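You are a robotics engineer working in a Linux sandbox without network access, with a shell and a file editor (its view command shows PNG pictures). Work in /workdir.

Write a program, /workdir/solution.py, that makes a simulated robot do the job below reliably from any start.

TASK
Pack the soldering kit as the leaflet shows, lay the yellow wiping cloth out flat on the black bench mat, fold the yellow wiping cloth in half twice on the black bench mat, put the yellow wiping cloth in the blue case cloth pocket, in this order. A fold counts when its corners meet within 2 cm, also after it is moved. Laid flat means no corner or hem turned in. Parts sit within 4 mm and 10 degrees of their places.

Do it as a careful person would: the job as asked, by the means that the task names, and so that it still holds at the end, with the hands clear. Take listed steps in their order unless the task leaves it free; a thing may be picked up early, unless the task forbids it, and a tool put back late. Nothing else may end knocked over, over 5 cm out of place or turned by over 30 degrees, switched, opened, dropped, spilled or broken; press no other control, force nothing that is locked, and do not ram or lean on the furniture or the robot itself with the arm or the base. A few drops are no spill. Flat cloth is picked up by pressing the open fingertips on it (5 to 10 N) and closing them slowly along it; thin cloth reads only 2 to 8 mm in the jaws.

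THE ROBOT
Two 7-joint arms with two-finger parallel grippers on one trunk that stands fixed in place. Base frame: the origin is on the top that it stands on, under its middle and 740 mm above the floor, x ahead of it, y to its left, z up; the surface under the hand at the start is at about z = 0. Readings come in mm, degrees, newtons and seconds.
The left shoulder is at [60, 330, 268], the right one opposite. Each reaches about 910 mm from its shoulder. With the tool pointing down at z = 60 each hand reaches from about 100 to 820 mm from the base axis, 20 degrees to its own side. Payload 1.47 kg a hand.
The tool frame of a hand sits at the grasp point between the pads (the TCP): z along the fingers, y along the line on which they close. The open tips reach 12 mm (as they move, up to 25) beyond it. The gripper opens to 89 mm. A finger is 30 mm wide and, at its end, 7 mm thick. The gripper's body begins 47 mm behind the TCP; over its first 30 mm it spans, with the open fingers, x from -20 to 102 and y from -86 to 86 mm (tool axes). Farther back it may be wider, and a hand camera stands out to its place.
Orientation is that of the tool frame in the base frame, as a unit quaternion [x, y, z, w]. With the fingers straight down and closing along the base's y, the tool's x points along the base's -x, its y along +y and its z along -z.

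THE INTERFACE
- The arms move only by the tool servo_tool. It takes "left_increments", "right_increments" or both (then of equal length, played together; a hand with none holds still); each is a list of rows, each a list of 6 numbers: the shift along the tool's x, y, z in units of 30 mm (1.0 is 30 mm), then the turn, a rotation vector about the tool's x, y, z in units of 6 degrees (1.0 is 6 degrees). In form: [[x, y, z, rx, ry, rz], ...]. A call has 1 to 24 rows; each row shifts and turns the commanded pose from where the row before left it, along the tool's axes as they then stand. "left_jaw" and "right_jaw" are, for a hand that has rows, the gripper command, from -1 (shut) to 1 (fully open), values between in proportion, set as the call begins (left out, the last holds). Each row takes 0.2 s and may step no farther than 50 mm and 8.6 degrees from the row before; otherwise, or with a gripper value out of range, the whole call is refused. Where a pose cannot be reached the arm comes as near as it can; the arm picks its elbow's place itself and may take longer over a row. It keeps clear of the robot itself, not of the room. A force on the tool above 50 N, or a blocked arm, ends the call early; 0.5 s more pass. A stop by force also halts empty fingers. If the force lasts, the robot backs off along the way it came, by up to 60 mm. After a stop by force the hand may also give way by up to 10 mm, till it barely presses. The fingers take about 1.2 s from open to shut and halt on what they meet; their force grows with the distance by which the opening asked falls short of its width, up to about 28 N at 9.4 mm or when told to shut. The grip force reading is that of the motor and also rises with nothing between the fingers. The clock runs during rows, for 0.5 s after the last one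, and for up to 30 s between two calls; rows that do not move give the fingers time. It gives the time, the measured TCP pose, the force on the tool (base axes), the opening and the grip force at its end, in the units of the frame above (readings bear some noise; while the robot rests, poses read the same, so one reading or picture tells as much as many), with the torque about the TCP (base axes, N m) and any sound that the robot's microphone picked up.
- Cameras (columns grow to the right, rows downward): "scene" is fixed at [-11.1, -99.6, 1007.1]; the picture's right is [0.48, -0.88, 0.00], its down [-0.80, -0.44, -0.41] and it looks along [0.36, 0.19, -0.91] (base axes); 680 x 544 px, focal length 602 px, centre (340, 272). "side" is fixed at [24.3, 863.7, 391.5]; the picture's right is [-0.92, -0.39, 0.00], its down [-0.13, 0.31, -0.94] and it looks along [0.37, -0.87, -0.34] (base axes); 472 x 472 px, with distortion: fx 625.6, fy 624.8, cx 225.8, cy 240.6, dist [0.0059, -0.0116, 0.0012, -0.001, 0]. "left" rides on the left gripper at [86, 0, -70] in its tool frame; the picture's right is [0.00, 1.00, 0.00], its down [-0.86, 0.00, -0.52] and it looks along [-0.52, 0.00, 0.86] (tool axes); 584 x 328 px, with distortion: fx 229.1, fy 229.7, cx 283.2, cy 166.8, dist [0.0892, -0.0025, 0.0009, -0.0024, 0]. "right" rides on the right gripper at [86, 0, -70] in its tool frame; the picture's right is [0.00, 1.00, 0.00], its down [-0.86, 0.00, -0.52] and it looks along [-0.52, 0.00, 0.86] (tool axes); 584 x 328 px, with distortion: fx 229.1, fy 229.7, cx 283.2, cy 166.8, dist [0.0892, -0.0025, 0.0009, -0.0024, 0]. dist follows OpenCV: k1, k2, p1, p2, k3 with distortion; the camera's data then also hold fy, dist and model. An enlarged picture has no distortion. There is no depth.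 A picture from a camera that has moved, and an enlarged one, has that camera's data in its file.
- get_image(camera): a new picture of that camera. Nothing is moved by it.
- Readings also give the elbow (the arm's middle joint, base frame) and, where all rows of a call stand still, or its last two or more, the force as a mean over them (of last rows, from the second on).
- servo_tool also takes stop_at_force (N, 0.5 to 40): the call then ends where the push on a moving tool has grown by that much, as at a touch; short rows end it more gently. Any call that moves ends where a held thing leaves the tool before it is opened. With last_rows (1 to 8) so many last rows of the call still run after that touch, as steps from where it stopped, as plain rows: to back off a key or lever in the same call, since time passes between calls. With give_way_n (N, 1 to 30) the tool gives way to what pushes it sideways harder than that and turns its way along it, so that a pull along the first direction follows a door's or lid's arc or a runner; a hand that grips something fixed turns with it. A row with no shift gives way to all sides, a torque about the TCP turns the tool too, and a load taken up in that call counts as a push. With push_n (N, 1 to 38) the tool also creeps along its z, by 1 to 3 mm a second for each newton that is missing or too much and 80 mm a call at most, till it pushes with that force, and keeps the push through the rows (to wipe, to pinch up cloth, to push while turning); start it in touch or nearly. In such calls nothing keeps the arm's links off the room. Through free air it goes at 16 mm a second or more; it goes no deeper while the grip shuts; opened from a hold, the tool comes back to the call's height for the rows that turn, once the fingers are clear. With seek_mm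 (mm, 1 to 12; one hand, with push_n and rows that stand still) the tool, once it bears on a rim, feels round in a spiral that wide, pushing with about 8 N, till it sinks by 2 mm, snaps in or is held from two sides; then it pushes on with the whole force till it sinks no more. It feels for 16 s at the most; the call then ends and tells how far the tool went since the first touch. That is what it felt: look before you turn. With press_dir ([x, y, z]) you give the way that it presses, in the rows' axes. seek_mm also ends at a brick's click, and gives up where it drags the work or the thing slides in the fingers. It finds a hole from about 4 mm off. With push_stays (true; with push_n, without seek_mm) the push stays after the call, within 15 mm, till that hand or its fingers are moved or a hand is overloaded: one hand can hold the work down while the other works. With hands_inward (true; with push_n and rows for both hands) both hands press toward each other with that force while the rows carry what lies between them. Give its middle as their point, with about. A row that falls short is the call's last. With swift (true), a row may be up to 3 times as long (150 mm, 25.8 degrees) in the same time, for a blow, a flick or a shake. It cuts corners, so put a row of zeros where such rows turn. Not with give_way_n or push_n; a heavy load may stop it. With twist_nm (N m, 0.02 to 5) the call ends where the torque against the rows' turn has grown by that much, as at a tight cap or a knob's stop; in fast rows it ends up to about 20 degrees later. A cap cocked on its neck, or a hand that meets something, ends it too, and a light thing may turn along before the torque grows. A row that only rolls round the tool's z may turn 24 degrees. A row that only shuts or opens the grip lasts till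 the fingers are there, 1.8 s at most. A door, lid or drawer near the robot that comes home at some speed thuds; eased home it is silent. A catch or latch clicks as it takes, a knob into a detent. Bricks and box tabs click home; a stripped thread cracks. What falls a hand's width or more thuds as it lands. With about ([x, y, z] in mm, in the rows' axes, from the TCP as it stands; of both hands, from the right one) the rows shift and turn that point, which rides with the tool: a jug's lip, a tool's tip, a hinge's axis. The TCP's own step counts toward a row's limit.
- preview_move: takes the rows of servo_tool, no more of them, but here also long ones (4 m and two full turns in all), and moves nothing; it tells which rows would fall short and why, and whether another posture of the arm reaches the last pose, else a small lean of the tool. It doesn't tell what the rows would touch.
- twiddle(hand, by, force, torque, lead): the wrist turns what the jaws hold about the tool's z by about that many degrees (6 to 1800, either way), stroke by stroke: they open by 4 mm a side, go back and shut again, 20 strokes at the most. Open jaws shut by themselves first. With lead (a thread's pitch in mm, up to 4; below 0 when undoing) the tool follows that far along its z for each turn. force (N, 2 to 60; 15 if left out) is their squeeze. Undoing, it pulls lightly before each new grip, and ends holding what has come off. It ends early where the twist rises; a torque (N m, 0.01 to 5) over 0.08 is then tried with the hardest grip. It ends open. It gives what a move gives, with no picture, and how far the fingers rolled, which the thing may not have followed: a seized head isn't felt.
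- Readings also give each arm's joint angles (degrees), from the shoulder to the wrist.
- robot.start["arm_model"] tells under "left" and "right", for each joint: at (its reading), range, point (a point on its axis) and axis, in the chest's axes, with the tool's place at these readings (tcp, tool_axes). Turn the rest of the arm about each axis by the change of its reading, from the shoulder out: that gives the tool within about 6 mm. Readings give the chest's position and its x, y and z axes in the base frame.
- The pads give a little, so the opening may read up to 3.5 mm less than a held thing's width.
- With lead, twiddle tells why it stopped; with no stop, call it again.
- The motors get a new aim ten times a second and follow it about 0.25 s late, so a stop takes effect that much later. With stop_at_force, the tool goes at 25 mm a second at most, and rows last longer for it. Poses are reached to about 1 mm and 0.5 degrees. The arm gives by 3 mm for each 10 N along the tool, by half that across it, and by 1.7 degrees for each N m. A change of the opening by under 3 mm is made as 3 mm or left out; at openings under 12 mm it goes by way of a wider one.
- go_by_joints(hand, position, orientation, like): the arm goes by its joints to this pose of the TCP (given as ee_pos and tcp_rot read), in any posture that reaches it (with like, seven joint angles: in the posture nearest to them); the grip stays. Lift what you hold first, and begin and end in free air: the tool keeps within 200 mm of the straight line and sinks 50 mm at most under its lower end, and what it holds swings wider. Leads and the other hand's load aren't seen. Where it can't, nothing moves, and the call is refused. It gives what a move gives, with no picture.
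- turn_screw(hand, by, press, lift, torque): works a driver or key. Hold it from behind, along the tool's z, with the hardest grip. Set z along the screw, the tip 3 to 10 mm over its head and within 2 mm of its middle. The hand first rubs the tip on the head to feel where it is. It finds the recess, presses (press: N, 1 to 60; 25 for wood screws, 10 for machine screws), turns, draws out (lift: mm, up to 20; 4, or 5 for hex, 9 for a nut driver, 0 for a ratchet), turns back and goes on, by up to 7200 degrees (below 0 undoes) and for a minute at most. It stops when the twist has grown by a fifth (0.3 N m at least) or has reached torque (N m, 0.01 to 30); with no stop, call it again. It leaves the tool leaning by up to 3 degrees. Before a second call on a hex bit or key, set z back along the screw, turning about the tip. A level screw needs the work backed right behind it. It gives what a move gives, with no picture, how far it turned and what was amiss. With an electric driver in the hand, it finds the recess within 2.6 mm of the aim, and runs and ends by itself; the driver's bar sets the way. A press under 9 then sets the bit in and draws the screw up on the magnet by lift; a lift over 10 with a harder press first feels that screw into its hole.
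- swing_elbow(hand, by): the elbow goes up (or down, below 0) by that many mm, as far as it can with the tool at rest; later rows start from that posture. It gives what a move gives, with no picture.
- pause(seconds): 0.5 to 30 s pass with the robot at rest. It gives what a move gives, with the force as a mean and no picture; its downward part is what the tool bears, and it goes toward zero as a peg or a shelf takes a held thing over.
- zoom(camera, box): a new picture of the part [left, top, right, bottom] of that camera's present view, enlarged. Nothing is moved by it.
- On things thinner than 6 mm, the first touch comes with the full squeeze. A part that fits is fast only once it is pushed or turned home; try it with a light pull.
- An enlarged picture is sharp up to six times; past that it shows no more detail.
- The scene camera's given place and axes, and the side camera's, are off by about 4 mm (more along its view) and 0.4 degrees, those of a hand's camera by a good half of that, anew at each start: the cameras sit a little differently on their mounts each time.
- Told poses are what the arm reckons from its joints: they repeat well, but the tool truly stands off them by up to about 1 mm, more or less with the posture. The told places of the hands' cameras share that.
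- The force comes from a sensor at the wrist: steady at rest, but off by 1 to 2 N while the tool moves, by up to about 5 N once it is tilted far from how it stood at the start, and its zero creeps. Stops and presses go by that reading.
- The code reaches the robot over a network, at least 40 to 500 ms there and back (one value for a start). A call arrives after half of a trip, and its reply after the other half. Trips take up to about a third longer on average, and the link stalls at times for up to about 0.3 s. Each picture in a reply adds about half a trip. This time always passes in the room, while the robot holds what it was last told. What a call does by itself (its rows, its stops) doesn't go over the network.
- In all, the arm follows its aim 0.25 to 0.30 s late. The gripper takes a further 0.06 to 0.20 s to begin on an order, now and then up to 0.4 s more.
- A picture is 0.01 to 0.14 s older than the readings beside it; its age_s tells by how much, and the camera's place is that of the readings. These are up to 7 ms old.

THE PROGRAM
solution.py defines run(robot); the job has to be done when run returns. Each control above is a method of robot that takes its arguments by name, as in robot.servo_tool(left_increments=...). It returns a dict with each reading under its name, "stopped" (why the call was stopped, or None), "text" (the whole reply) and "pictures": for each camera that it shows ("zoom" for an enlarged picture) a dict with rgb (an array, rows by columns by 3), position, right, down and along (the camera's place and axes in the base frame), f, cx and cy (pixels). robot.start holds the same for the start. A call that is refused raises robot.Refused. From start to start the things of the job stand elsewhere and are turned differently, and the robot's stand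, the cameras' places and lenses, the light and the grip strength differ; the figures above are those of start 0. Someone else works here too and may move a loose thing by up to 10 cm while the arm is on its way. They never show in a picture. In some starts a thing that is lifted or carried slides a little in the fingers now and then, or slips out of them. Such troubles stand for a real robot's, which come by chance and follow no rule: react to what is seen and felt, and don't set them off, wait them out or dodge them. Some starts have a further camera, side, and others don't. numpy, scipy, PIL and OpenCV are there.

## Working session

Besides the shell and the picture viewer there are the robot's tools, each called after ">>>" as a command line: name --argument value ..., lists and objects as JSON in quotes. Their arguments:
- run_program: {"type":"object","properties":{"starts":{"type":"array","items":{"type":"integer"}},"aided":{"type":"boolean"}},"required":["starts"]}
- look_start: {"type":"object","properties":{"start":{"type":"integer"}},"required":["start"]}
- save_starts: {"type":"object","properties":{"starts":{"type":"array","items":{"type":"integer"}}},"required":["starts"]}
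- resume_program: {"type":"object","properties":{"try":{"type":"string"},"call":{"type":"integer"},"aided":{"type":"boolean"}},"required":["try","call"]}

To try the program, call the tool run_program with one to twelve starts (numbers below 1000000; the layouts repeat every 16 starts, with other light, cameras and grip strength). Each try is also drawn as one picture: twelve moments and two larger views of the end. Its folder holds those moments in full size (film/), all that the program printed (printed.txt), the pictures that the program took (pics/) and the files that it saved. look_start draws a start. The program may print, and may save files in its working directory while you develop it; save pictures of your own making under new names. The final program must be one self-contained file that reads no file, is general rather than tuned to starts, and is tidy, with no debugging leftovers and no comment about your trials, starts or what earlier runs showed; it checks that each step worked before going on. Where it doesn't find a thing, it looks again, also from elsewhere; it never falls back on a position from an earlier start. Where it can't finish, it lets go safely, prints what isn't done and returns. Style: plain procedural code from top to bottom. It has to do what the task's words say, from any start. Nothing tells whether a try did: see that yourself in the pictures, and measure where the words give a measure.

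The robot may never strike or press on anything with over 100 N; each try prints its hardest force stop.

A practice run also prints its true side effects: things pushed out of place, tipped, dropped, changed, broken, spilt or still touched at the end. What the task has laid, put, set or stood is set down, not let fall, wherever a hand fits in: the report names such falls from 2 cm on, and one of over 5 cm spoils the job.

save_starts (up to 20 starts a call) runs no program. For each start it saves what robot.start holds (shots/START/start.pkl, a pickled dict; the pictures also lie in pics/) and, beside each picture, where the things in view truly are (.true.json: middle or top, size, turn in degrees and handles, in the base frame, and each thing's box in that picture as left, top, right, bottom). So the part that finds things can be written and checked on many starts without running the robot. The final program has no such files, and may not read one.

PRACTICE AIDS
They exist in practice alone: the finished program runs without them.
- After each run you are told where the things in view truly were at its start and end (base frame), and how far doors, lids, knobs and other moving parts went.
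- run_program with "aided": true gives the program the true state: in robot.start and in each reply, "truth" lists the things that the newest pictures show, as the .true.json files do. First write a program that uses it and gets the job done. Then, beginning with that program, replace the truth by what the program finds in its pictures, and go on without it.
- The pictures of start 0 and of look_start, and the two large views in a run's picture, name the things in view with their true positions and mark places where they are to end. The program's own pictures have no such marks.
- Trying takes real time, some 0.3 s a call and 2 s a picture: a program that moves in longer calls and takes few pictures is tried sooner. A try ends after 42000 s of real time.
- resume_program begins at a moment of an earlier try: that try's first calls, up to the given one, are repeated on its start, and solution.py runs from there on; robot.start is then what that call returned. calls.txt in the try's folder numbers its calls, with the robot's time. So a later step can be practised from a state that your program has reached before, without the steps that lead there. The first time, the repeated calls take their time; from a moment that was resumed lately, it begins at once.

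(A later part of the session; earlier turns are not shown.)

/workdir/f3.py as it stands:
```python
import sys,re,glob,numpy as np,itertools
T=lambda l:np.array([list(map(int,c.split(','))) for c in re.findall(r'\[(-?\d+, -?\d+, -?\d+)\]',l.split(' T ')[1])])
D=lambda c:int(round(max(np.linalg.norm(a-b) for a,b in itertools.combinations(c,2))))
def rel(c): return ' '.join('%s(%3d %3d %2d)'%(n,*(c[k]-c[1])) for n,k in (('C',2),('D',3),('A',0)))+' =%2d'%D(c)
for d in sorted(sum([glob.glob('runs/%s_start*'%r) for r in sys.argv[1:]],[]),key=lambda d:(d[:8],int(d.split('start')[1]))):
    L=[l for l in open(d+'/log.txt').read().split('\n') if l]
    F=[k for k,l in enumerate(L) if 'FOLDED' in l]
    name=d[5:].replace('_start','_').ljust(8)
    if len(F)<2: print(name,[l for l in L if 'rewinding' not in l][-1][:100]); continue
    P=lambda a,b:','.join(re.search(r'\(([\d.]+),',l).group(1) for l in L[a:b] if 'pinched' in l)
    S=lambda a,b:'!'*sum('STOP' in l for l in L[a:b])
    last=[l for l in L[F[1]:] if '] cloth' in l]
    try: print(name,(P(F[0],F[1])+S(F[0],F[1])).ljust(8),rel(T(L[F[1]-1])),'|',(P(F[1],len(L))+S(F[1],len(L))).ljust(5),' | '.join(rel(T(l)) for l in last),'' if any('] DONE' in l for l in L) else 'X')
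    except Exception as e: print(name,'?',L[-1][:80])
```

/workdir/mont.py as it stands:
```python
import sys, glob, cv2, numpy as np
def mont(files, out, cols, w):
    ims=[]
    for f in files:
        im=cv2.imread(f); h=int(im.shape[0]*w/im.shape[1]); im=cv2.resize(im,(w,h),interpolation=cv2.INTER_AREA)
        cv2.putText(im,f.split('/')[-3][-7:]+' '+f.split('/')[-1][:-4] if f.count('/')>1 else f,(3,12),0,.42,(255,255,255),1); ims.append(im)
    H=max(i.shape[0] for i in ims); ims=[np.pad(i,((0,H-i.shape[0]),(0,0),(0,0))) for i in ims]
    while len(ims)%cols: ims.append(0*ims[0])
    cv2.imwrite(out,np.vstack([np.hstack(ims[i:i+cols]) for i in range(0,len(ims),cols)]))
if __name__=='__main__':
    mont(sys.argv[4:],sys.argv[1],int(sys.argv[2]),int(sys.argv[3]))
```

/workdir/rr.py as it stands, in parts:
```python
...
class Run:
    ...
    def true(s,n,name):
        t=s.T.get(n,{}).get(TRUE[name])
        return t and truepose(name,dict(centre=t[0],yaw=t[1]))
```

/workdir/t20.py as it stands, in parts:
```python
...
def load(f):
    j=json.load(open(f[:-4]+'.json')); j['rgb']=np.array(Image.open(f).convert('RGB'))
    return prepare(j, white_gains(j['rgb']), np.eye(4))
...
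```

```bash
cd /workdir; for r in 037 038 048 049; do echo == $r; python3 f3.py $r; done
```

```text
== 037
037_2    [1048 354.8 #171] NOT DONE the blue brush is not packed
037_10   3.2      C(  3 -14  6) D(  7 -31  1) A( -1 -29  2) =32 |        X
037_12   10.0     C( 85 -202 21) D( -1 -20 -5) A( -6 -14 -4) =220 | 8.0   C(-73 190  4) D(  5  14 -7) A( 22  15 -8) =204 
037_13   [ 897 298.4 #133] NOT DONE the red brush is not packed
037_16   3.2      C(  1 -17  5) D( 10 -32  2) A(  3 -30  3) =34 |        X
037_21   3.1      C(  1 -14  1) D( -4 -41 -3) A( -9 -37 -2) =41 |        X
037_24   [2213 659.0 #500] NOT DONE the cloth could not be spread
037_31   [1063 355.7 #158] NOT DONE the gel bottle is not packed
037_33   5.2      C( 16 -16 -8) D(  7  48 -23) A( -1  50 -21) =69 | 4.1   C( 11  16  0) D( -6  18  0) A(  9  19  0) =21 
037_35   [3111 731.8 #501] NOT DONE the cloth does not lie flat
037_43   5.5      C( 21  -6 -12) D( 15  72 -15) A( -7  62 -17) =78 | 3.5   C(  5  19  2) D(-13  37  0) A( 10  41  0) =42 
037_46   3.2      C( 19 -89 -19) D(  7  -3 -32) A(-11 -20 -31) =93 | 3.5   C( 34  41  0) D(-13  18  1) A(  9  35  1) =53 
== 038
038_66   4.0      C( -3 -14  7) D( 11  -7 -1) A( -2  -2 -1) =18 | 3.6   C(  0  13  2) D(-33 -10  6) A( 20   8 -3) =57 
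038_69   4.1      C(  3 -14  1) D( 37  -9 -9) A(  5   1 -10) =39 | 11.5  C( 15  19 -1) D( -4  -7 -5) A( 20  -1 -5) =32 
038_77   3.5      C( 21 -18 -3) D( 24  -7 -11) A(  9  -1 -8) =28 | 10.9  C( -8  21  3) D(-20  -7 -4) A(  8   0 -4) =31 
038_81   8.4,3.3,3.5 C( 19  -3  4) D(-10 318 -2) A(-13 327  0) =332 |        X
038_88   [3499 960.0 #688] NOT DONE the olive box is not packed
038_95   4.9      C(  4  -7  6) D( 11   1 -2) A(  8   9 -1) =18 | 3.6   C(  6  16 -4) D(-43 -19 -3) A(-23 -20 -8) =60 
038_100  3.1      C(  0 -13  3) D(  6  -8 -3) A( -1  -4 -2) =13 | 3.1   C(  2  10  2) D(-21 -20 -1) A( -8 -24  0) =38 
038_102  4.0      C(  7 -16  2) D( 14  -6 -4) A(  0  -8 -4) =18 | 8.0   C(116  69 -41) D( 64  17 -34) A( 12   4  7) =141 
038_107  3.1      C(  0 -15  3) D( 10  -3 -2) A(  2  -2 -1) =16 | 3.6   C(  6  16 -2) D( -6   0 -4) A(  6   1 -4) =20 
038_115  4.4      C(  1  -7  3) D(  5  -1 -4) A(  2   4 -2) =12 | 3.2   C(  3  10  4) D(-21 -15  0) A(-10 -18  2) =35 
038_119  3.1      C( 13   9  0) D(-13 -17  9) A( 10   6 -3) =38 | 9.2   C( 84  52 -46) D( 80  36 -46) A(-12 -33  5) =138 X
038_121  8.8,3.1  C(  3 -10  5) D(-11 -20  5) A( 10  -8 -1) =25 | 8.8   C( 85  40 -38) D( 64  18 -27) A(  3  -2 -1) =101 
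== 048
048_1920 3.1      C( 18   5 -2) D(-17 -13 -17) A(  0   6 -6) =42 | 5.3   C(  7   4  6) D(  1 -25 -2) A(  2   4 -2) =31 
048_1937 4.5      C( -1 -15  2) D(  5  -3 -5) A( -2   0 -4) =16 | 5.6   C(  1  -3 -2) D(  3 121 -11) A( -9 125 -10) =129 
048_1954 10.4     C(  4  -5  4) D(  7   5 -4) A(  3  12 -3) =18 | 4.7!  C( 10  -9  4) D( 11 136 -15) A(  4 147 -15) =157 
048_1971 31.5,9.5 C(-69 -141 -19) D(-17  34 -30) A(-28  14 -28) =183 | 5.5   C(-38 -109 -16) D(-33  16 -21) A(-46   1 -9) =125 
048_1988 4.1!     C(  2  -9  2) D(  4  -9 -9) A( -6 -12 -7) =15 | 8.8   C(  1  -2  9) D( 14   9 -7) A(  1  12 -7) =23 
048_2005 5.3      C(  0  -8  3) D(  7  -3 -6) A(  4   2 -1) =12 | 11.6  C(  2  -1  2) D(-60 -262 -2) A(-63 -244 -2) =269 X
048_2022 3.1!     C(  7  -2  5) D( 13 -20 -1) A(  5 -10  0) =24 | !      X
048_2039 [1348 466.4 #258] NOT DONE the red brush is not packed
048_2057 4.0!     C( -3 -18  9) D(  9 -14 -1) A(-11 -21 -1) =24 | 3.2   C( -1 -14  2) D(-29 -248 -5) A( 56 -121 -3) =250 X
048_2074 0.0,9.2! C(  2 -11  5) D( 10   0 -13) A(  4   3 -9) =23 | 7.2   C( -3  -5 -11) D(  6  88 -21) A( -4  89 -21) =95 
048_2091 8.8      C(-54 -165  4) D(-48 -57  2) A(-53 -53  6) =174 |       C(-54 -150  4) D(-48 -42  2) A(-53 -38  6) =159 X
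048_2111 7.5      C( 18 -18 -2) D(  4  -5 -8) A( -1  -2 -4) =26 | 5.6   C(  9 -24 10) D( 15  -8 -4) A( -3 -12 -1) =28 
== 049
049_2304 6.5,9.6,10.8,9.6,10.3! C( -4   1 -1) D(-11 340 -1) A(-22 333  3) =340 |        X
049_2321 5.2      C( 54 -26 12) D( -1 -13 -6) A( -5  -6 -3) =64 | 7.2   C( 38 -17 19) D( -1 -31 -5) A( -2  -9 -5) =48 X
049_2338 8.1,3.1!! C( 12  -4  5) D(  8  -7 -3) A(  6   1 -2) =14 | 4.7   C( -5 -11  0) D(  0 -25 -3) A(  6   4 -5) =30 X
049_2355 5.9,10.4,7.6,7.6,8.5! C(  0  -1 -9) D( -2 337 -14) A(-13 334 -10) =338 |        X
049_2372 10.5,9.1,8.8,2.8! C(  0  -7  5) D( 15  -2 -4) A(  1  -2 -2) =18 | 5.9,5.6 C( -4  -8 10) D( 21   5 -2) A(  2   4 -2) =31 | C( -4  -7  5) D( 22   5 -4) A(  4   5 -4) =30 X
049_2389 3.2      C( 15 -15 12) D( -3 -20  0) A(-10 -19  3) =27 | 4.8   C( -2 -15  2) D(-24 -106 11) A( -7 -45  0) =109 
049_2406 2.3,3.2  C(  9 -11  5) D( 11 -19  0) A(  1 -15  0) =22 | 3.2   C(  3 -10  4) D(  7 -25  0) A(  0 -11  0) =26 X
049_2423 5.6      C(  6  -3  5) D(  2  -8 -3) A( -1   0 -2) =10 | 8.0,8.0 C(  7   0  5) D(  4 -21  0) A(  7  -2  0) =22 | C(  3  -5  3) D(-16 -75  0) A(  7  -1  0) =77 
049_2441 6.0,10.0,10.4,3.6,3.6! C(-10   7 -1) D( -2 337 -2) A(-31 329  2) =337 |        X
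049_2458 7.6,10.6,9.9,9.9,8.2 C( -2   2 -5) D( -8 339 -9) A(-21 333 -7) =339 |        X
049_2475 [1607 500.2 #266] NOT DONE the gas can is not packed
049_2495 4.4,4.4,10.0,3.6! C( -6 -18  1) D(  3  -3 -15) A( -5  -5 -10) =24 | 7.2,7.2 C(-10 -17 16) D(  8  -8 -4) A( -2  -9 -4) =28 | C( -8 -14  5) D(  4 -10 -6) A( -2  -7 -5) =17 
```

```bash
cd /workdir; grep -h "] cloth" runs/049_start2304/log.txt | cut -c1-220 | head; cat t60.py; cat cl5.sh; ls runs/049_start2423/film; grep -n "cloth\|PACKED\|FOLDED" runs/049_start2423/log.txt | cut -c1-200
```

```text
[1386 383.6 #262] cloth [[-147, -148], [-154, -326], [116, -353], [124, -121]] 0.630 T [[-149, -147, 3], [-157, -326, 1], [117, -353, 1], [122, -119, 4]] 0.64
[1478 404.6 #274] cloth [[-123, -133], [-133, -316], [139, -343], [115, -8]] 0.783 T [[-126, -146, 3], [-136, -315, 1], [140, -343, 1], [112, -5, 4]] 0.79
[1683 438.2 #292] cloth [[-136, 157], [-134, -156], [134, -176], [141, 162]] 0.975 T [[-139, 158, 6], [-136, -155, 3], [134, -170, 3], [139, 164, 3]] 0.98
[1770 465.7 #306] cloth [[-134, 158], [-132, -177], [134, -176], [138, 162]] 0.993 T [[-138, 158, 7], [-134, -175, 3], [134, -170, 3], [136, 164, 3]] 0.99
[2014 504.1 #326] cloth [[-15, 170], [-9, -172], [127, -172], [123, 162]] 0.511 T [[-18, 171, 7], [-15, -164, 11], [-12, -169, 9], [-14, 168, 3]] 0.51
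[2184 533.5 #347] cloth [[-18, 163], [-8, -174], [122, -177], [118, 160]] 0.506 T [[-21, 164, 7], [-11, -172, 8], [-7, -172, 6], [-14, 167, 3]] 0.5
[2337 563.5 #368] cloth [[-19, 161], [-8, -172], [120, -178], [116, 162]] 0.504 T [[-22, 162, 7], [-9, -171, 5], [-10, -171, 3], [-14, 167, 3]] 0.5
[2481 593.2 #389] cloth [[-20, 161], [-7, -172], [121, -174], [117, 160]] 0.504 T [[-22, 162, 7], [-8, -172, 5], [-8, -172, 3], [-14, 167, 3]] 0.5
[2641 622.8 #410] cloth [[-21, 159], [-7, -172], [117, -176], [116, 160]] 0.501 T [[-25, 160, 7], [-4, -173, 4], [-8, -172, 3], [-14, 167, 3]] 0.5
[2780 651.6 #431] cloth [[-21, 159], [-6, -172], [121, -176], [115, 161]] 0.502 T [[-25, 160, 7], [-3, -173, 4], [-7, -172, 3], [-14, 167, 3]] 0.5
import sys,glob,re
from mont import mont
run=sys.argv[1]; keys=sys.argv[2].split(','); out=[]
import rr
for s in sys.argv[3:]:
    d='runs/%s_start%s'%(run,s)
    L=open(d+'/log.txt').read().split('\n')
    calls=[l for l in open(d+'/spy.txt') if re.match(r'#\d+ (get_image|zoom)',l)]
    nums=[int(l.split()[0][1:]) for l in calls]
    import os
    pics=sorted(glob.glob(d+'/pics/*.png'),key=lambda f:int(os.path.basename(f).split('_')[0]))
    pics=[p for p in pics if not os.path.basename(p).startswith('000')][-len(nums):]
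    for k in keys:
        name,idx=(k.split(':')+['-1'])[:2]
        ls=[l for l in L if re.search(r'\] +'+name+r' (T|\[)',l)]
        try:
            n=int(re.search(r'#(\d+)',ls[int(idx)]).group(1)); out.append(pics[max(i for i,m in enumerate(nums) if m<=n)])
        except Exception: out.append(pics[0])
mont(out,'v/m.png',int(os.environ.get('C',len(keys))),int(os.environ.get('W',330)))
#!/bin/sh
# compact cloth log from fold 1 on: cl5.sh RUN starts
r=$1; shift
for s in "$@"; do python3 - $r $s <<'P'
import sys,re,numpy as np
L=open('/workdir/runs/%s_start%s/log.txt'%tuple(sys.argv[1:3])).read().split('\n')
v=eval(L[0].split(' V ')[1]); F=[k for k,l in enumerate(L) if 'FOLDED' in l]
out=[]
for l in L[F[0]-1:] if F else []:
    t=l.split('] ',1)[-1].strip()
    if t.startswith('cloth'):
        c=np.array(eval(t.split(' T ')[1].rsplit(' ',1)[0])) if ' T ' in t else None
        out.append('\n   '+('' if c is None else ' '.join('%s(%d %d %d)'%(n,*p) for n,p in zip('ABCD',c))))
    elif t.startswith('length'): out.append('g%.0f r%.0f'%tuple(map(float,t.split()[-2:])))
    elif t.startswith('pinched'): out.append('o'+re.search(r'\(([\d.]+)',t).group(1))
    elif t.startswith('shut') and '(0.' in t: out.append('empty')
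    elif t.startswith('behind'): out.append('b%.1f'%np.mean([float(x) for x in re.search(r'\[([^\]]*)\]',t).group(1).split()]))
    elif t.startswith('held'): out.append('last'+re.search(r'\[[^\]]*\]',t).group(0))
    elif t.startswith('stroke'): out.append('s'+t.split()[1])
    elif t.startswith('STOP'): out.append('stop:'+('left' if 'held thing' in t else 'FORCE'))
    elif t.startswith(('OFF','TOO','NOT','Trace')): out.append(t[:50])
    elif t.startswith(('FOLDED','STOWED')): out.append(t.split()[0])
print(sys.argv[2],{k:v[k] for k in __import__('os').environ.get('K','reach2').split(',')},' '.join(out))
P
done
00_0s.png
01_22s.png
02_64s.png
03_86s.png
04_130s.png
05_166s.png
06_236s.png
07_295s.png
08_382s.png
09_452s.png
10_558s.png
11_573s.png
75:[1138 339.8 #253] PACKED
77:[1193 361.4 #266] cloth [[-133, -157], [-142, -338], [128, -365], [137, -133]] 0.634 T [[-136, -157, 3], [-144, -337, 1], [129, -364, 1], [135, -131, 3]] 0.64
79:[1285 381.5 #278] cloth [[-116, -130], [-131, -333], [142, -361], [129, -24]] 0.796 T [[-116, -156, 3], [-133, -332, 1], [143, -361, 1], [126, -23, 4]] 0.81
82:[1474 414.1 #296] cloth [[-135, 165], [-135, -158], [136, -171], [141, 162]] 0.987 T [[-138, 165, 6], [-136, -157, 3], [135, -169, 3], [139, 164, 3]] 0.97
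86:[1709 452.2 #316] cloth [[-13, 173], [-7, -172], [128, -171], [126, 165]] 0.517 T [[-16, 173, 7], [-13, -158, 12], [-10, -170, 11], [-13, 166, 3]] 0.51
87:[1709 452.2 #316] FOLDED [345.1 136.  336.  140.2]
95:[1994 491.8 #343] cloth [[-14, 173], [-23, 4], [120, 8], [127, 177]] 0.259 T [[-16, 174, 4], [-15, 174, 6], [-9, 171, 11], [-13, 166, 3]] 0.26
96:[1994 491.8 #343] FOLDED [169.2 144.1 169.1 142.1]
102:[2207 529.3 #368] cloth [[-9, 182], [-25, 10], [120, 9], [123, 179]] 0.264 T [[-5, 180, 3], [-12, 182, 3], [-5, 182, 8], [-8, 161, 3]] 0.26
109:[2478 572.7 #396] cloth [[38, 400], [44, 235], [189, 247], [175, 406]] 0.260 T [[43, 399, 5], [36, 400, 5], [39, 395, 8], [20, 325, 5]] 0.28
```

View /workdir/start0/pics/000_scene.png

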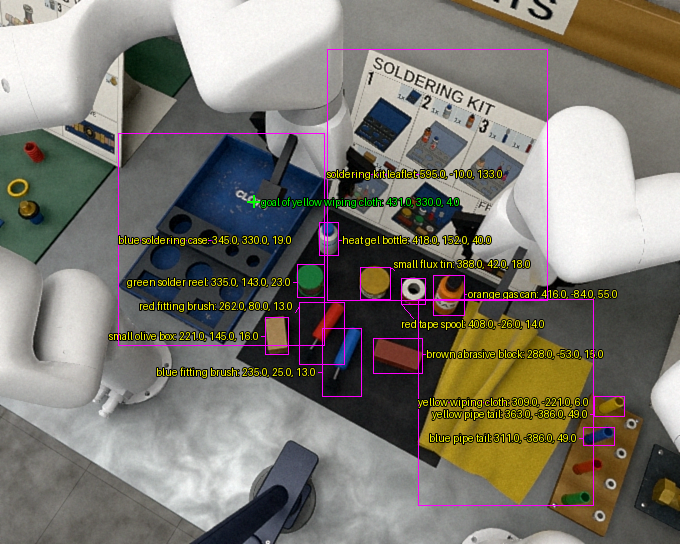

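```bash
cd /workdir; cat > f8.py <<'E'
import sys,re,numpy as np
from scipy.spatial.transform import Rotation as R
run=sys.argv[1]
for s in sys.argv[2:]:
    d='runs/%s_start%s/'%(run,s)
    L=open(d+'log.txt').read().split('\n')
    F=[int(re.search(r'#(\d+)',l).group(1)) for l in L if 'FOLDED' in l]
    out=[];prev=-5
    for l in open(d+'spy.txt'):
        m=re.match(r'#(\d+) servo_tool',l)
        if not m or int(m.group(1))<F[0] or 'push_n' not in l: continue
        n=int(m.group(1))
        h='left' if 'left_increments' in l else 'right'
        g=lambda k:np.array(eval(re.search(h+'_'+k+r': (\[[^\]]*\]|[-\d.]+)',l).group(1)))
        rot=R.from_quat(g('tcp_rot')).as_matrix(); f=g('force'); t=g('ft_torque'); o=float(g('opening'))
        tl=rot.T@t; fl=rot.T@f
        slant=np.degrees(np.arcsin(rot[2,1]))
        from math import sqrt
        tip=sqrt(55**2-(o/2-9)**2)-30
        # centre of pressure along tool y
        cop=(tl[0]*1000+tip*fl[1])/fl[2] if abs(fl[2])>1 else np.nan
        z=g('ee_pos')[2]+rot[2,2]*tip
        if n!=prev+1: out.append('\n  %s #%d'%(h[0],n))
        prev=n
        out.append('o%.0f s%.1f z%.1f F%.0f/%.0f c%.0f |'%(o,slant,z,-fl[2],fl[1],cop))
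    print(s,' '.join(out))
E
python3 f8.py 049 2338 2423 2372 2495 2406 2389
```

```text
2338 
  r #333 o53 s1.8 z3.2 F16/-2 c-14 | o43 s2.9 z3.4 F12/-2 c-24 | o36 s3.2 z3.3 F11/-4 c-23 | o28 s4.5 z3.4 F4/1 c-27 | o20 s4.7 z3.5 F20/-7 c-15 | o12 s8.4 z4.3 F0/-0 cnan | o8 s8.0 z3.6 F18/-4 c-9 | 
  r #354 o35 s2.4 z3.3 F18/-3 c-14 | o31 s3.6 z3.4 F11/-6 c-24 | o24 s5.2 z3.9 F1/-0 cnan | o20 s4.9 z3.4 F23/-5 c-15 | o14 s6.9 z5.1 F0/0 cnan | o12 s8.1 z4.0 F8/-1 c-14 | o3 s8.5 z3.7 F3/-1 c-16 | 
  l #380 o51 s4.4 z4.4 F8/-1 c-24 | o45 s4.7 z4.5 F10/-6 c-28 | o36 s6.8 z5.0 F11/-7 c-24 | o28 s8.5 z5.0 F11/-7 c-19 | o19 s11.4 z5.4 F6/-2 c2 | o12 s16.6 z5.7 F34/-2 c-9 | o7 s16.1 z6.3 F7/-0 c9 |
2423 
  r #321 o45 s2.3 z3.1 F11/-2 c-19 | o40 s2.8 z3.2 F13/-6 c-22 | o34 s3.6 z3.3 F11/-6 c-22 | o25 s4.8 z3.5 F9/-6 c-16 | o19 s6.2 z3.4 F7/-3 c-12 | o12 s8.3 z3.6 F8/-3 c-12 | o6 s8.6 z3.2 F8/-3 c-4 | 
  l #349 o52 s4.2 z4.4 F8/-0 c-35 | o45 s4.6 z4.5 F12/-7 c-27 | o37 s6.8 z4.9 F11/-7 c-29 | o29 s8.4 z5.0 F12/-5 c-26 | o20 s10.9 z5.0 F10/-5 c-18 | o12 s16.8 z5.4 F6/-2 c-13 | o8 s16.7 z5.1 F6/-2 c-8 | 
  l #374 o47 s4.5 z4.6 F9/-0 c-25 | o42 s5.6 z4.6 F11/-3 c-29 | o34 s6.8 z5.0 F11/-5 c-28 | o26 s8.8 z4.9 F8/-4 c-29 | o20 s11.2 z5.0 F10/-5 c-16 | o12 s16.8 z5.4 F6/-0 c-9 | o8 s16.4 z5.0 F5/-1 c-6 |
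2372 
  r #372 o46 s2.4 z3.2 F16/-2 c-14 | o38 s3.2 z3.5 F7/-1 c-19 | o33 s2.7 z3.1 F15/-10 c-13 | o23 s5.4 z3.8 F4/-2 c-14 | o19 s5.5 z3.4 F16/-4 c-11 | o12 s8.8 z4.8 F0/-0 cnan | o11 s8.1 z3.7 F14/-6 c-7 | 
  r #393 o35 s2.7 z3.4 F12/-1 c-19 | o32 s3.3 z3.4 F14/-7 c-21 | o26 s5.0 z3.7 F7/-5 c-11 | o21 s5.2 z3.8 F5/-3 c7 | o17 s6.1 z3.8 F12/-7 c-13 | o13 s8.6 z3.9 F8/-5 c-4 | o9 s8.6 z3.8 F9/-4 c-6 | 
  r #414 o40 s2.6 z3.3 F11/-2 c-10 | o35 s3.0 z3.4 F11/-8 c-13 | o29 s4.0 z3.6 F8/-5 c-5 | o23 s5.0 z3.8 F9/-4 c-8 | o17 s6.7 z4.0 F5/-2 c-2 | o13 s7.9 z3.8 F10/-5 c-9 | o9 s8.8 z4.0 F1/0 cnan | 
  r #435 o39 s2.7 z3.4 F11/-1 c-13 | o34 s2.7 z3.4 F10/-6 c-11 | o30 s4.1 z3.8 F9/-6 c-13 | o23 s4.9 z3.6 F7/-5 c-8 | o18 s6.1 z3.6 F11/-6 c-10 | o12 s8.3 z3.8 F2/-0 c7 | o4 s8.3 z3.6 F6/-2 c10 | 
  l #463 o51 s4.1 z4.3 F7/-0 c-26 | o44 s5.2 z4.8 F10/-6 c-26 | o37 s6.5 z5.0 F9/-5 c-16 | o28 s8.1 z4.9 F10/-6 c-17 | o18 s11.3 z5.2 F8/-2 c-3 | o13 s16.4 z6.0 F7/-1 c12 | o8 s16.8 z6.7 F8/1 c13 | 
  l #488 o48 s0.5 z4.8 F8/1 c30 | o41 s5.0 z4.7 F8/-3 c-21 | o34 s6.7 z4.9 F10/-6 c-20 | o25 s8.5 z4.9 F11/-5 c-17 | o19 s11.4 z5.3 F9/-4 c-8 | o12 s16.9 z5.5 F5/-1 c-9 | o6 s16.8 z5.5 F5/2 c13 |
2495 
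  r #411 o42 s2.5 z3.1 F23/-2 c-12 | o34 s4.0 z4.7 F-1/0 cnan | o29 s3.3 z3.2 F16/-2 c-13 | o22 s5.2 z3.8 F4/-2 c-29 | o18 s5.4 z3.4 F20/-6 c-17 | o12 s8.9 z6.5 F-0/0 cnan | o5 s8.3 z3.4 F20/-2 c-0 | 
  r #434 o34 s2.6 z3.2 F16/-1 c-17 | o28 s4.5 z3.9 F3/1 c-28 | o26 s3.9 z3.5 F13/-5 c-20 | o20 s5.5 z3.9 F3/-1 c-48 | o17 s5.7 z3.5 F22/-9 c-15 | o12 s9.2 z6.0 F-0/0 cnan | o5 s8.8 z3.7 F14/-2 c6 | 
  r #457 o40 s2.3 z3.3 F14/-1 c-13 | o32 s3.3 z3.6 F8/-4 c-24 | o28 s4.0 z3.5 F6/-4 c-20 | o22 s4.7 z3.6 F9/-6 c-16 | o17 s6.4 z3.9 F6/-3 c-17 | o13 s8.1 z3.9 F13/-6 c-14 | o10 s8.9 z4.1 F-0/-0 cnan | 
  r #478 o34 s2.5 z3.3 F11/-1 c-11 | o30 s3.8 z3.6 F6/-4 c-24 | o27 s4.4 z3.8 F11/-7 c-25 | o20 s5.4 z3.8 F7/-4 c-19 | o17 s5.8 z3.8 F14/-9 c-16 | o10 s9.1 z4.1 F-0/-0 cnan | o4 s8.3 z3.7 F17/-2 c-1 | 
  l #504 o60 s3.4 z3.8 F8/-1 c-26 | o51 s4.4 z4.0 F12/-5 c-31 | o42 s5.7 z4.4 F13/-8 c-26 | o31 s7.9 z4.6 F10/-6 c-21 | o22 s10.0 z4.6 F11/-5 c-22 | o12 s16.9 z5.2 F9/0 c-17 | o7 s16.8 z6.7 F10/5 c-6 | 
  l #529 o48 s4.5 z4.1 F8/-1 c-24 | o41 s5.4 z4.0 F10/-5 c-25 | o34 s7.0 z4.5 F10/-5 c-23 | o25 s8.9 z4.5 F9/-6 c-16 | o18 s11.6 z4.6 F9/-3 c-16 | o13 s16.2 z5.1 F7/-1 c-22 | o11 s16.2 z4.8 F9/-2 c-16 |
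2406 
  r #395 o37 s2.7 z3.3 F13/-2 c-7 | o32 s3.8 z3.6 F12/-5 c-11 | o28 s4.5 z3.6 F6/-5 c6 | o23 s4.8 z3.8 F14/-10 c-14 | o14 s6.8 z3.7 F2/-1 c44 | o11 s8.3 z3.8 F10/-0 c6 | o3 s8.4 z4.4 F6/-1 c25 | 
  r #418 o34 s2.9 z3.2 F8/-2 c-1 | o32 s3.1 z3.4 F13/-7 c-8 | o20 s5.2 z3.8 F6/1 c-9 | o20 s5.3 z3.3 F10/-0 c-4 | o16 s6.5 z3.0 F5/1 c20 | o10 s7.8 z3.8 F14/-5 c-2 | o4 s8.6 z3.6 F2/-2 c64 | 
  l #446 o38 s0.6 z5.4 F8/2 c12 | o32 s0.1 z5.9 F9/1 c11 | o27 s7.7 z4.8 F5/3 c-28 | o20 s9.6 z4.8 F12/-5 c-15 | o15 s12.4 z5.1 F6/-2 c-11 | o11 s16.7 z5.5 F7/-1 c-14 | o4 s16.9 z6.4 F8/2 c-12 |
2389 
  r #330 o53 s2.1 z3.0 F18/-2 c-16 | o45 s2.3 z3.3 F7/-5 c-24 | o37 s3.0 z3.3 F13/-7 c-24 | o28 s4.5 z3.7 F7/-4 c-26 | o22 s4.6 z3.4 F21/-12 c-18 | o12 s9.5 z6.7 F0/0 cnan | o4 s8.5 z3.4 F14/1 c-5 | 
  l #357 o51 s4.1 z4.2 F7/-1 c-18 | o45 s4.6 z4.3 F13/-8 c-24 | o37 s7.3 z5.1 F9/-5 c-19 | o28 s8.2 z4.6 F9/-5 c-6 | o19 s11.0 z4.8 F9/-6 c-2 | o12 s16.5 z5.1 F6/-2 c3 | o5 s16.9 z5.8 F7/0 c9 |
```

```bash
cd /workdir; cat e1c.py | head -60; cat h14.py | head -60; cat mock.py; grep -h "real" runs/034_start*/spy.txt | head -0; ls runs | grep 034; head -12 runs/034_start12/log.txt | cut -c1-160
```

```text
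def quick_clear(job):
    move(job, {h: parking(h) for h in HANDS}, 240)
    scene = take(job, 'scene')
    job['case'], job['mat'] = find_case(scene)[0], find_mat(scene)[0]
    T = {t['name']: t for t in job['robot'].start['truth'] + job['robot'].get_image(camera='scene')['truth']}
    job['mat'] = frame((*T['black bench mat']['top'][:2], 0))
    job['case'] = frame((345, job['mat'][1, 3] + 330, 0))
    dy = job['mat'][1, 3]
    items = [t for n, t in T.items() if any(n.endswith(k.split()[1]) for k in PARTS)]
    items.sort(key=lambda t: -t['foot_top_z'][1])
    view = None
    def line(a, b):
        n = math.ceil(max(np.linalg.norm((b - a)[:3]) / 48, np.abs(b - a)[3:].sum() / 8) + .01)
        return list(np.linspace(a, b, n + 1)[1:])
    for i, t in enumerate(items):
        p = np.array(t['centre']); yaw = 0 if p[0] > 400 else 45
        if 'brush' in t['name']:
            pose = find_part(scene, t['name'].split()[0] + ' brush', area=work_area(job))[0]
            yaw = (math.degrees(math.atan2(pose[1, 2], pose[0, 2])) + 10) % 180 - 10
            p = p - 18 * pose[:3, 2]
        elif t['size'][0] != t['size'][1]:
            yaw = (t['yaw'] + 10) % 180 - 10
        z = max(t['foot_top_z'][1] - 10, 32) if t['foot_top_z'][1] < 70 else t['foot_top_z'][1] - 28
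        g = A(p[0], p[1], z, yaw, 0, 0); up = A(p[0], p[1], 190 if i < 2 else 130, yaw, 0, 0)
        here = stance(job, 'left')
        w = (t['size'][0] if t['size'][0] == t['size'][1] else 32) + 22
        follow(job, {'left': line(here, up) + [up] + line(up, g)}, left_jaw=2 * w / 89 - 1)
        set_jaws(job, {'left': 0})
        out = A(250 + 25 * i, 520 + dy + 45 * (i % 2), up[2], yaw, 0, 0)
        follow(job, {'left': line(g, up) + line(up, out) + line(out, A(*out[:2], z + 50, *out[3:]))})
        set_jaws(job, {'left': w})
        move(job, {'left': out}, 240)
    move(job, {'left': parking('left')}, 240)

def at(hand, tip, yaw, lean=(0, 0), width=0):
    """stance for a fingertip place; lean = direction*degrees that the wrist leans to"""
    R = Rotation.from_rotvec([-lean[1], lean[0], 0], degrees=True).as_matrix() @ pose_of((0, 0, 0, yaw, 0, 0))[:3, :3]
    low = 15 * abs(R[2, 0]) + (width / 2 + 7) * abs(R[2, 1])
    s = stance_of(frame(np.array(tip, float) + [0, 0, low] - R[:, 2] * tip_reach(width), R), hand)
    s[3] += 360 * round((yaw - s[3]) / 360)
    return s
def still(job, hands, n=2, **k):
    job['reading'] = job['robot'].servo_tool(**{h + '_increments': [[0.] * 6] * n for h in hands}, **k)
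def jaws(hands, w): return {h + '_jaw': 2 * w / 89 - 1 for h in hands}
def grip(job, hands): return [(opening(job, h), job['reading'][h + '_grasp_force']) for h in hands]
def pinch(job, g, W=30, F=7, above=60, mode=0):
    set_jaws(job, {h: W for h in g})
    goto(job, {h: s + above * UP for h, s in g.items()}, 220)
    goto(job, g)
    still(job, g, 4, push_n=F)
    t0 = job['reading']['time']
    still(job, g, 2, push_n=F, **jaws(g, 4 if mode == 1 else 0))
    o, t1 = [grip(job, g)], job['reading']['time']
    if mode == 1:
        still(job, g, 2, push_n=F, **jaws(g, 0)); o.append(grip(job, g))
    weak = [h for h in g if job['reading'][h + '_grasp_force'] < 15]
    if mode == 2 and weak:
        still(job, weak, 1, **jaws(weak, 7)); o.append(grip(job, g))
        still(job, weak, 1, **jaws(weak, 0)); o.append(grip(job, g))
    s = move(job, {h: stance(job, h) + 14 * UP for h in g}, 60)
def tips(hand, place, height, yaw, width=0, lean=(0, 0)):
    rotation = Rotation.from_rotvec([-lean[1], lean[0], 0], degrees=True).as_matrix() @ turn('z', yaw) @ DOWN
    above = FINGER_HALF * abs(rotation[2, 0]) + (width / 2 + 7) * abs(rotation[2, 1])
    return stance_of(frame(np.r_[place, height + above] - rotation[:, 2] * tip_reach(width), rotation), hand)
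def ahead(hand, place):
    x, y = place[0] - 60, place[1] - 330 * SIDE[hand]
    return (math.degrees(math.asin(np.clip((math.sqrt(max(0, 250 ** 2 - y * y)) - x) / WRIST, 0, .7))), 0)
def sweep(job, ways, counts, **k):
    first = {h: stance(job, h) for h in ways[0]}
    ways = [first] + ways
    counts = [max(n, math.ceil(max(max(np.linalg.norm((b[h] - a[h])[:3]) / 45, np.abs(b[h] - a[h])[3:].sum() / 7.5) for h in first))) for a, b, n in zip(ways, ways[1:], counts)]
    s = follow(job, {h: np.vstack([np.linspace(a[h], b[h], n + 1)[1:] for a, b, n in zip(ways, ways[1:], counts)]) for h in first}, **k)
    off = {h: stance(job, h) - ways[-1][h] for h in first}
    if s or max(np.abs(o).max() for o in off.values()) > 4: log('OFF', s, off)
def drag1(job, hand, a, b, yaw, W=20):
    come_over(job, {hand: tips(hand, a, 8, yaw, W)}, W)
    hold_still(job, [hand], 4, push_n=5)
    s = follow(job, {hand: stance(job, hand) + np.outer(np.arange(1, 11) / 10, np.r_[b - a, 0, 0, 0, 0])}, push_n=5)
    if s: log('drag', s)
    lift_off(job, [hand])
def hem_at(rim, first, second, inset):
    i, j = (rim @ CORNER_SIGNS.T).argmax(0)[[first, second]]
    ring = np.roll(rim, -i, 0); j = (j - i) % len(rim)
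    side = ring[:j + 1] if j < len(rim) / 2 else np.r_[ring[:1], ring[:j - 1:-1]]
    if inset is None: inset = np.linalg.norm(side[-1] - side[0]) / 2
    near = side[np.abs(np.linalg.norm(side - side[0], axis=1) - inset) < 14]
    place = near.mean(0)
    inward = np.linalg.svd(near - place)[2][1]
    return place, inward * np.sign(inward @ (rim.mean(0) - place))
def yaw_across(way, nominal):
    return (math.degrees(math.atan2(-way[0], way[1])) - nominal + 90) % 180 - 90 + nominal
def let_go(job, hands):
    set_jaws(job, {h: 50 for h in hands}); lift_off(job, hands)
def pinch2(job, hems, yaws, layers, width, out=4):
    slant = -math.degrees(math.atan((LAYER * layers - .4) / (width + 7)))
    come_over(job, {hand: tips(hand, place + (width / 2 - out) * inward, 4 + 2 * layers, yaw_across(inward, yaws[hand]), width, slant * inward) for hand, (place, inward) in hems.items()}, width)
    stopped = hold_still(job, hems, 3, push_n=8)
    stopped = follow(job, {hand: stance(job, hand) + np.outer([1, 2, 3], np.r_[inward * (width / 2 - 3) / 3, 0, 0, 0, 0]) for hand, (_, inward) in hems.items()}, push_n=8, **jaws(hems, 0)) or stopped
    return finish_pinch(job, hems, width, stopped)
def finish_pinch(job, places, width, stopped):
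    weak = [hand for hand in places if job['reading'][hand + '_grasp_force'] < 12]
    if weak:
        hold_still(job, weak, 1, **jaws(weak, max(opening(job, hand) for hand in weak) + 4))
        hold_still(job, weak, 1, **jaws(weak, 0))
    at = [stance(job, hand)[:2] for hand in places]
    move(job, {hand: stance(job, hand) + 14 * UP for hand in places}, 60)
    log('  pinched', width, bool(stopped), len(weak), [(opening(job, hand), job['reading'][hand + '_grasp_force']) for hand in places], at)
    failed = [hand for hand in places if opening(job, hand) < 1.2]
    if failed:
        tr(job, failed[0]); let_go(job, list(places))
    return failed
def pinch_flat(job, places, yaws, width):
    come_over(job, {hand: tips(hand, place, 7, yaws[hand], width) for hand, place in places.items()}, width)
    stopped = hold_still(job, places, 3, push_n=7)
    stopped = hold_still(job, places, 3, push_n=7, **jaws(places, 0)) or stopped
    return finish_pinch(job, places, width, stopped)
def tr(job, camera, label=None):
    r = job['robot'].get_image(camera=camera) if camera else _STATE['last']
    for t in r.get('truth') or []:
        if t['name'] == 'yellow wiping cloth':
"""Dry run of solution.py against a kinematic stand-in (start pictures only)."""
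import pickle, sys, os, json, glob, numpy as np
from scipy.spatial.transform import Rotation as R
class Mock:
    class Refused(Exception): pass
    def __init__(s, n):
        s.start = pickle.load(open('/workdir/shots/%d/start.pkl' % n, 'rb'))
        d = json.load(open(glob.glob('/workdir/shots/%d/pics/*scene*.true.json' % n)[0]))
        s.start['truth'] = d if isinstance(d, list) else d['things']
        s.r = dict(s.start); s.r['stopped'] = None
    def reply(s, **k): return {**s.r, 'text': '', **k}
    def servo_tool(s, **k):
        lens = {len(k[h + '_increments']) for h in ('left', 'right') if h + '_increments' in k}
        assert len(lens) == 1 and 1 <= max(lens) <= 24, lens
        for h in ('left', 'right'):
            p, q = np.array(s.r[h + '_ee_pos'], float), R.from_quat(s.r[h + '_tcp_rot'])
            for row in k.get(h + '_increments', []):
                row = np.array(row)
                if np.linalg.norm(row[:3]) * 30 > 50 or np.linalg.norm(row[3:]) * 6 > 8.6: raise s.Refused('row too long %s' % row)
                p = p + q.apply(row[:3] * 30); q = q * R.from_rotvec(row[3:] * 6, degrees=True)
            s.r[h + '_ee_pos'], s.r[h + '_tcp_rot'] = p.tolist(), q.as_quat().tolist()
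            if h + '_jaw' in k:
                w = (k[h + '_jaw'] + 1) * 44.5
                s.r[h + '_opening'] = w + 11 if 21.9 < s.r[h + '_opening'] - w < 25.1 and w > 5 else max(w, 3.0)
        s.r['time'] += .5 + .2 * max(lens)
        return s.reply()
    def get_image(s, camera): return s.reply()
    def zoom(s, camera, box): return s.reply(pictures={'zoom': s.start['pictures'][camera]})
    def pause(s, seconds): return s.reply()
    def preview_move(s, **k): return s.reply()
    def go_by_joints(s, **k): return s.reply()
for n in map(int, sys.argv[1:]):
    d = '/tmp/mock/x_start%d' % n; os.makedirs(d, exist_ok=True); os.chdir(d)
    for f in glob.glob('*.txt'): os.remove(f)
    g = {}; exec(compile(open('/workdir/solution.py').read(), 'solution.py', 'exec'), g)
    rims = pickle.load(open('/workdir/v/rims.pkl', 'rb')); look = g['look_at_cloth']
    last = [None]
    def fake(job):
        look(job)
        if sys._getframe(1).f_code.co_name in ('stiffen_corner', 'smooth_out') or not rims: return last[0]
        last[0] = rims.pop(0); return last[0]
    g['look_at_cloth'] = fake
    for f, r in (('is_packed', True),): g[f] = lambda *a, f=g[f], r=r: (f(*a), r)[1]
    g['track_case'] = lambda job, *a, f=g['track_case']: (f(job, *a), job['case'])[1]
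    take = g['take']; g['take'] = lambda job, c, a=None: (take(job, c, a), take(job, 'scene'))[1]
    g['calibrate'] = lambda *a: None
    m = Mock(n % 16); g['run'](m); print(n, 'ok, sim', round(m.r['time']))
034_start0
034_start12
034_start16
034_start28
034_start32
034_start44
034_start48
034_start60
034_start64
034_start76
034_start80
034_start92
[  15   3.0 #4] calibrate scene 0.99 [-2.5 -0.8  0.8]
[ 369 125.3 #52] start [[175, -148, 3], [168, -327, 1], [441, -354, 1], [446, -119, 4]] top 31.0 open 0.64 d [272, 274, 179, 235, 336, 347]
[ 493 148.3 #64] dragged 0 [[199, -147, 3], [187, -317, 1], [463, -345, 1], [437, -8, 4]] top 24.0 open 0.8 d [275, 277, 170, 338, 330, 397]
[ 567 161.8 #71]   pinched 38 False 0 [(2.5, 23.7), (2.5, 23.9)] [array([415.6, -32.5]), array([ 433.6, -325.8])]
[ 706 172.1 #74]   held 431 [[189, 170, 3], [179, -150, 3], [432, -167, 19], [433, 165, 22]] top 35.0 open 0.95 d [244, 254, 320, 332, 415, 405]
[ 742 184.0 #82] LAID extra 0 [[189, 170, 3], [179, -150, 3], [449, -168, 3], [450, 166, 4]] top 16.0 open 0.97 d [261, 270, 320, 334, 426, 416]
[ 826 206.8 #93] SQUARED 18 [[188, 170, 4], [179, -165, 3], [449, -168, 3], [447, 166, 3]] top 15.0 open 0.99 d [259, 270, 335, 334, 427, 425]
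[ 826 206.8 #93]   mid {'left': array([326., 147.]), 'right': array([ 318., -153.])}
[ 988 227.4 #102]   pinched 48 False 1 [(2.5, 23.7), (2.5, 15.8)] [array([326.1, 146.2]), array([ 320. , -152.3])]
[1113 247.4 #112] FOLD1 W 48 extra 0 [[426, 176, 3], [429, -162, 3], [431, -167, 3], [428, 170, 3]] top 17.0 open 0.52 d [6, 5, 338, 337, 343, 332]
[1259 265.1 #121]   pinched 50 False 1 [(3.2, 24.0)] [array([ 365.9, -124.4])]
[1336 269.7 #123]   hanging -165 [[427, -150, 3], [428, -189, 310], [437, -196, 308], [439, -161, 10]] top 336.0 open 0.06 d [17, 11, 309, 300, 308, 301]
```

```bash
cd /workdir; grep -n "def quick_clear" *.py runs/034_start12/solution.py; awk '/^def quick_clear/,/^def [a-pr-z]/' runs/034_start12/solution.py | head -45; grep -n "calibrate" e14.py; python3 - <<'E'
import json,glob
d=json.load(open(glob.glob('/workdir/shots/12/pics/*scene*.true.json')[0]))
for t in (d if isinstance(d,list) else d['things']):
    if 'brush' in t['name'] or 'cloth' in t['name'] or 'case' in t['name']: print(t)
E
grep -n "^def " src/c_find.py
```

```text
e1c.py:1:def quick_clear(job):
qc.py:2:def quick_clear(job):
runs/034_start12/solution.py:1445:def quick_clear(job):
def quick_clear(job):
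    move(job, {h: parking(h) for h in HANDS}, 240)
    scene = take(job, 'scene')
    job['case'], job['mat'] = find_case(scene)[0], find_mat(scene)[0]
    T = {t['name']: t for t in job['robot'].start['truth'] + job['robot'].get_image(camera='scene')['truth']}
    job['mat'] = frame((*T['black bench mat']['top'][:2], 0))
    job['case'] = frame((345, job['mat'][1, 3] + 330, 0))
    dy = job['mat'][1, 3]
    calibrate(job, 'scene', (4, 4, 6, .4, .4, .4))
    items = [t for n, t in T.items() if any(n.endswith(k.split()[1]) for k in PARTS)]
    items.sort(key=lambda t: -t['foot_top_z'][1])
    view = None
    def line(a, b):
        n = math.ceil(max(np.linalg.norm((b - a)[:3]) / 48, np.abs(b - a)[3:].sum() / 8) + .01)
        return list(np.linspace(a, b, n + 1)[1:])
    def todo():
        for t in items:
            yield {u['name']: u for u in _STATE['last'].get('truth') or []}.get(t['name'], t)
        for u in _STATE['last'].get('truth') or []:
            if u['name'] in [t['name'] for t in items] and u['centre'][1] < dy + 215 and _STATE['last']['time'] > 100: yield u
    for i, t in enumerate(todo()):
        i = i if i < 9 else i - 1
        p = np.array(t['centre']); yaw = 0 if p[0] > 400 else 45
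        if 'brush' in t['name']:
            pose = find_part(scene, t['name'].split()[0] + ' brush', area=work_area(job))[0]
            yaw = (math.degrees(math.atan2(pose[1, 2], pose[0, 2])) + 10) % 180 - 10
            p = p - 18 * pose[:3, 2]
        elif t['size'][0] != t['size'][1]:
            yaw = (t['yaw'] + 10) % 180 - 10
        z = max(t['foot_top_z'][1] - 10, 32) if t['foot_top_z'][1] < 70 else t['foot_top_z'][1] - 28
        g = A(p[0], p[1], z, yaw, 0, 0); up = A(p[0], p[1], 190 if i < 2 else 130, yaw, 0, 0)
        here = stance(job, 'left')
        w = (t['size'][0] if t['size'][0] == t['size'][1] else 32) + 22
        follow(job, {'left': line(here, up) + [up] + line(up, g)}, left_jaw=2 * w / 89 - 1)
        set_jaws(job, {'left': 0})
        out = A(235 + 33 * i, 500 + dy + 58 * (i % 2), up[2], yaw, 0, 0)
        follow(job, {'left': line(stance(job, 'left'), up) + line(up, out) + line(out, A(*out[:2], z + 44, *out[3:]))})
        set_jaws(job, {'left': w})
        move(job, {'left': out}, 240)
    move(job, {'left': parking('left')}, 240)
def tips(hand, place, height, yaw, width=0, lean=(0, 0)):
{'name': 'red fitting brush', 'centre': [281.0, 63.0, 13.0], 'size': [22.0, 22.0, 120.0], 'yaw': -71.0, 'tilt': 90, 'foot_top_z': [2.0, 24.0], 'box': [328, 272, 346, 344]}
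{'name': 'blue fitting brush', 'centre': [280.0, 0.0, 13.0], 'size': [22.0, 22.0, 120.0], 'yaw': -90.0, 'tilt': 90, 'foot_top_z': [2.0, 24.0], 'box': [361, 281, 388, 353]}
{'name': 'yellow wiping cloth', 'centre': [309.0, -221.0, 6.0], 'corners': [[168.0, -327.0, 1.0], [441.0, -354.0, 1.0], [446.0, -119.0, 4.0], [175.0, -148.0, 3.0]], 'top_z': 31.0, 'own_corners': [[175.0, -148.0, 3.0], [168.0, -327.0, 1.0], [441.0, -354.0, 1.0], [446.0, -119.0, 4.0]], 'lies_open': 0.64, 'box': [450, 240, 597, 431]}
{'name': 'blue case cloth pocket', 'top': [431.0, 330.0, 4.0], 'size': [212.0, 179.0], 'yaw': 90.0}
7:def find_pattern(view, image, pattern, height):
21:def pattern_cells(half):
27:def find_case(view, solids=()):
43:def mat_edges(case):
47:def find_mat(view, case):
56:def likeness(view, name, poses):
78:def postures(name, tipped):
85:def resting(name, rotation):
91:def find_part(view, name, places, tipped=False):
120:def surer(first, second):
124:def head_first(view, name, pose):
141:def levelled(name, pose):
149:def refit(view, name, pose, reach, uneven=False):
159:def outline_match(view, name, pose, poses):
```

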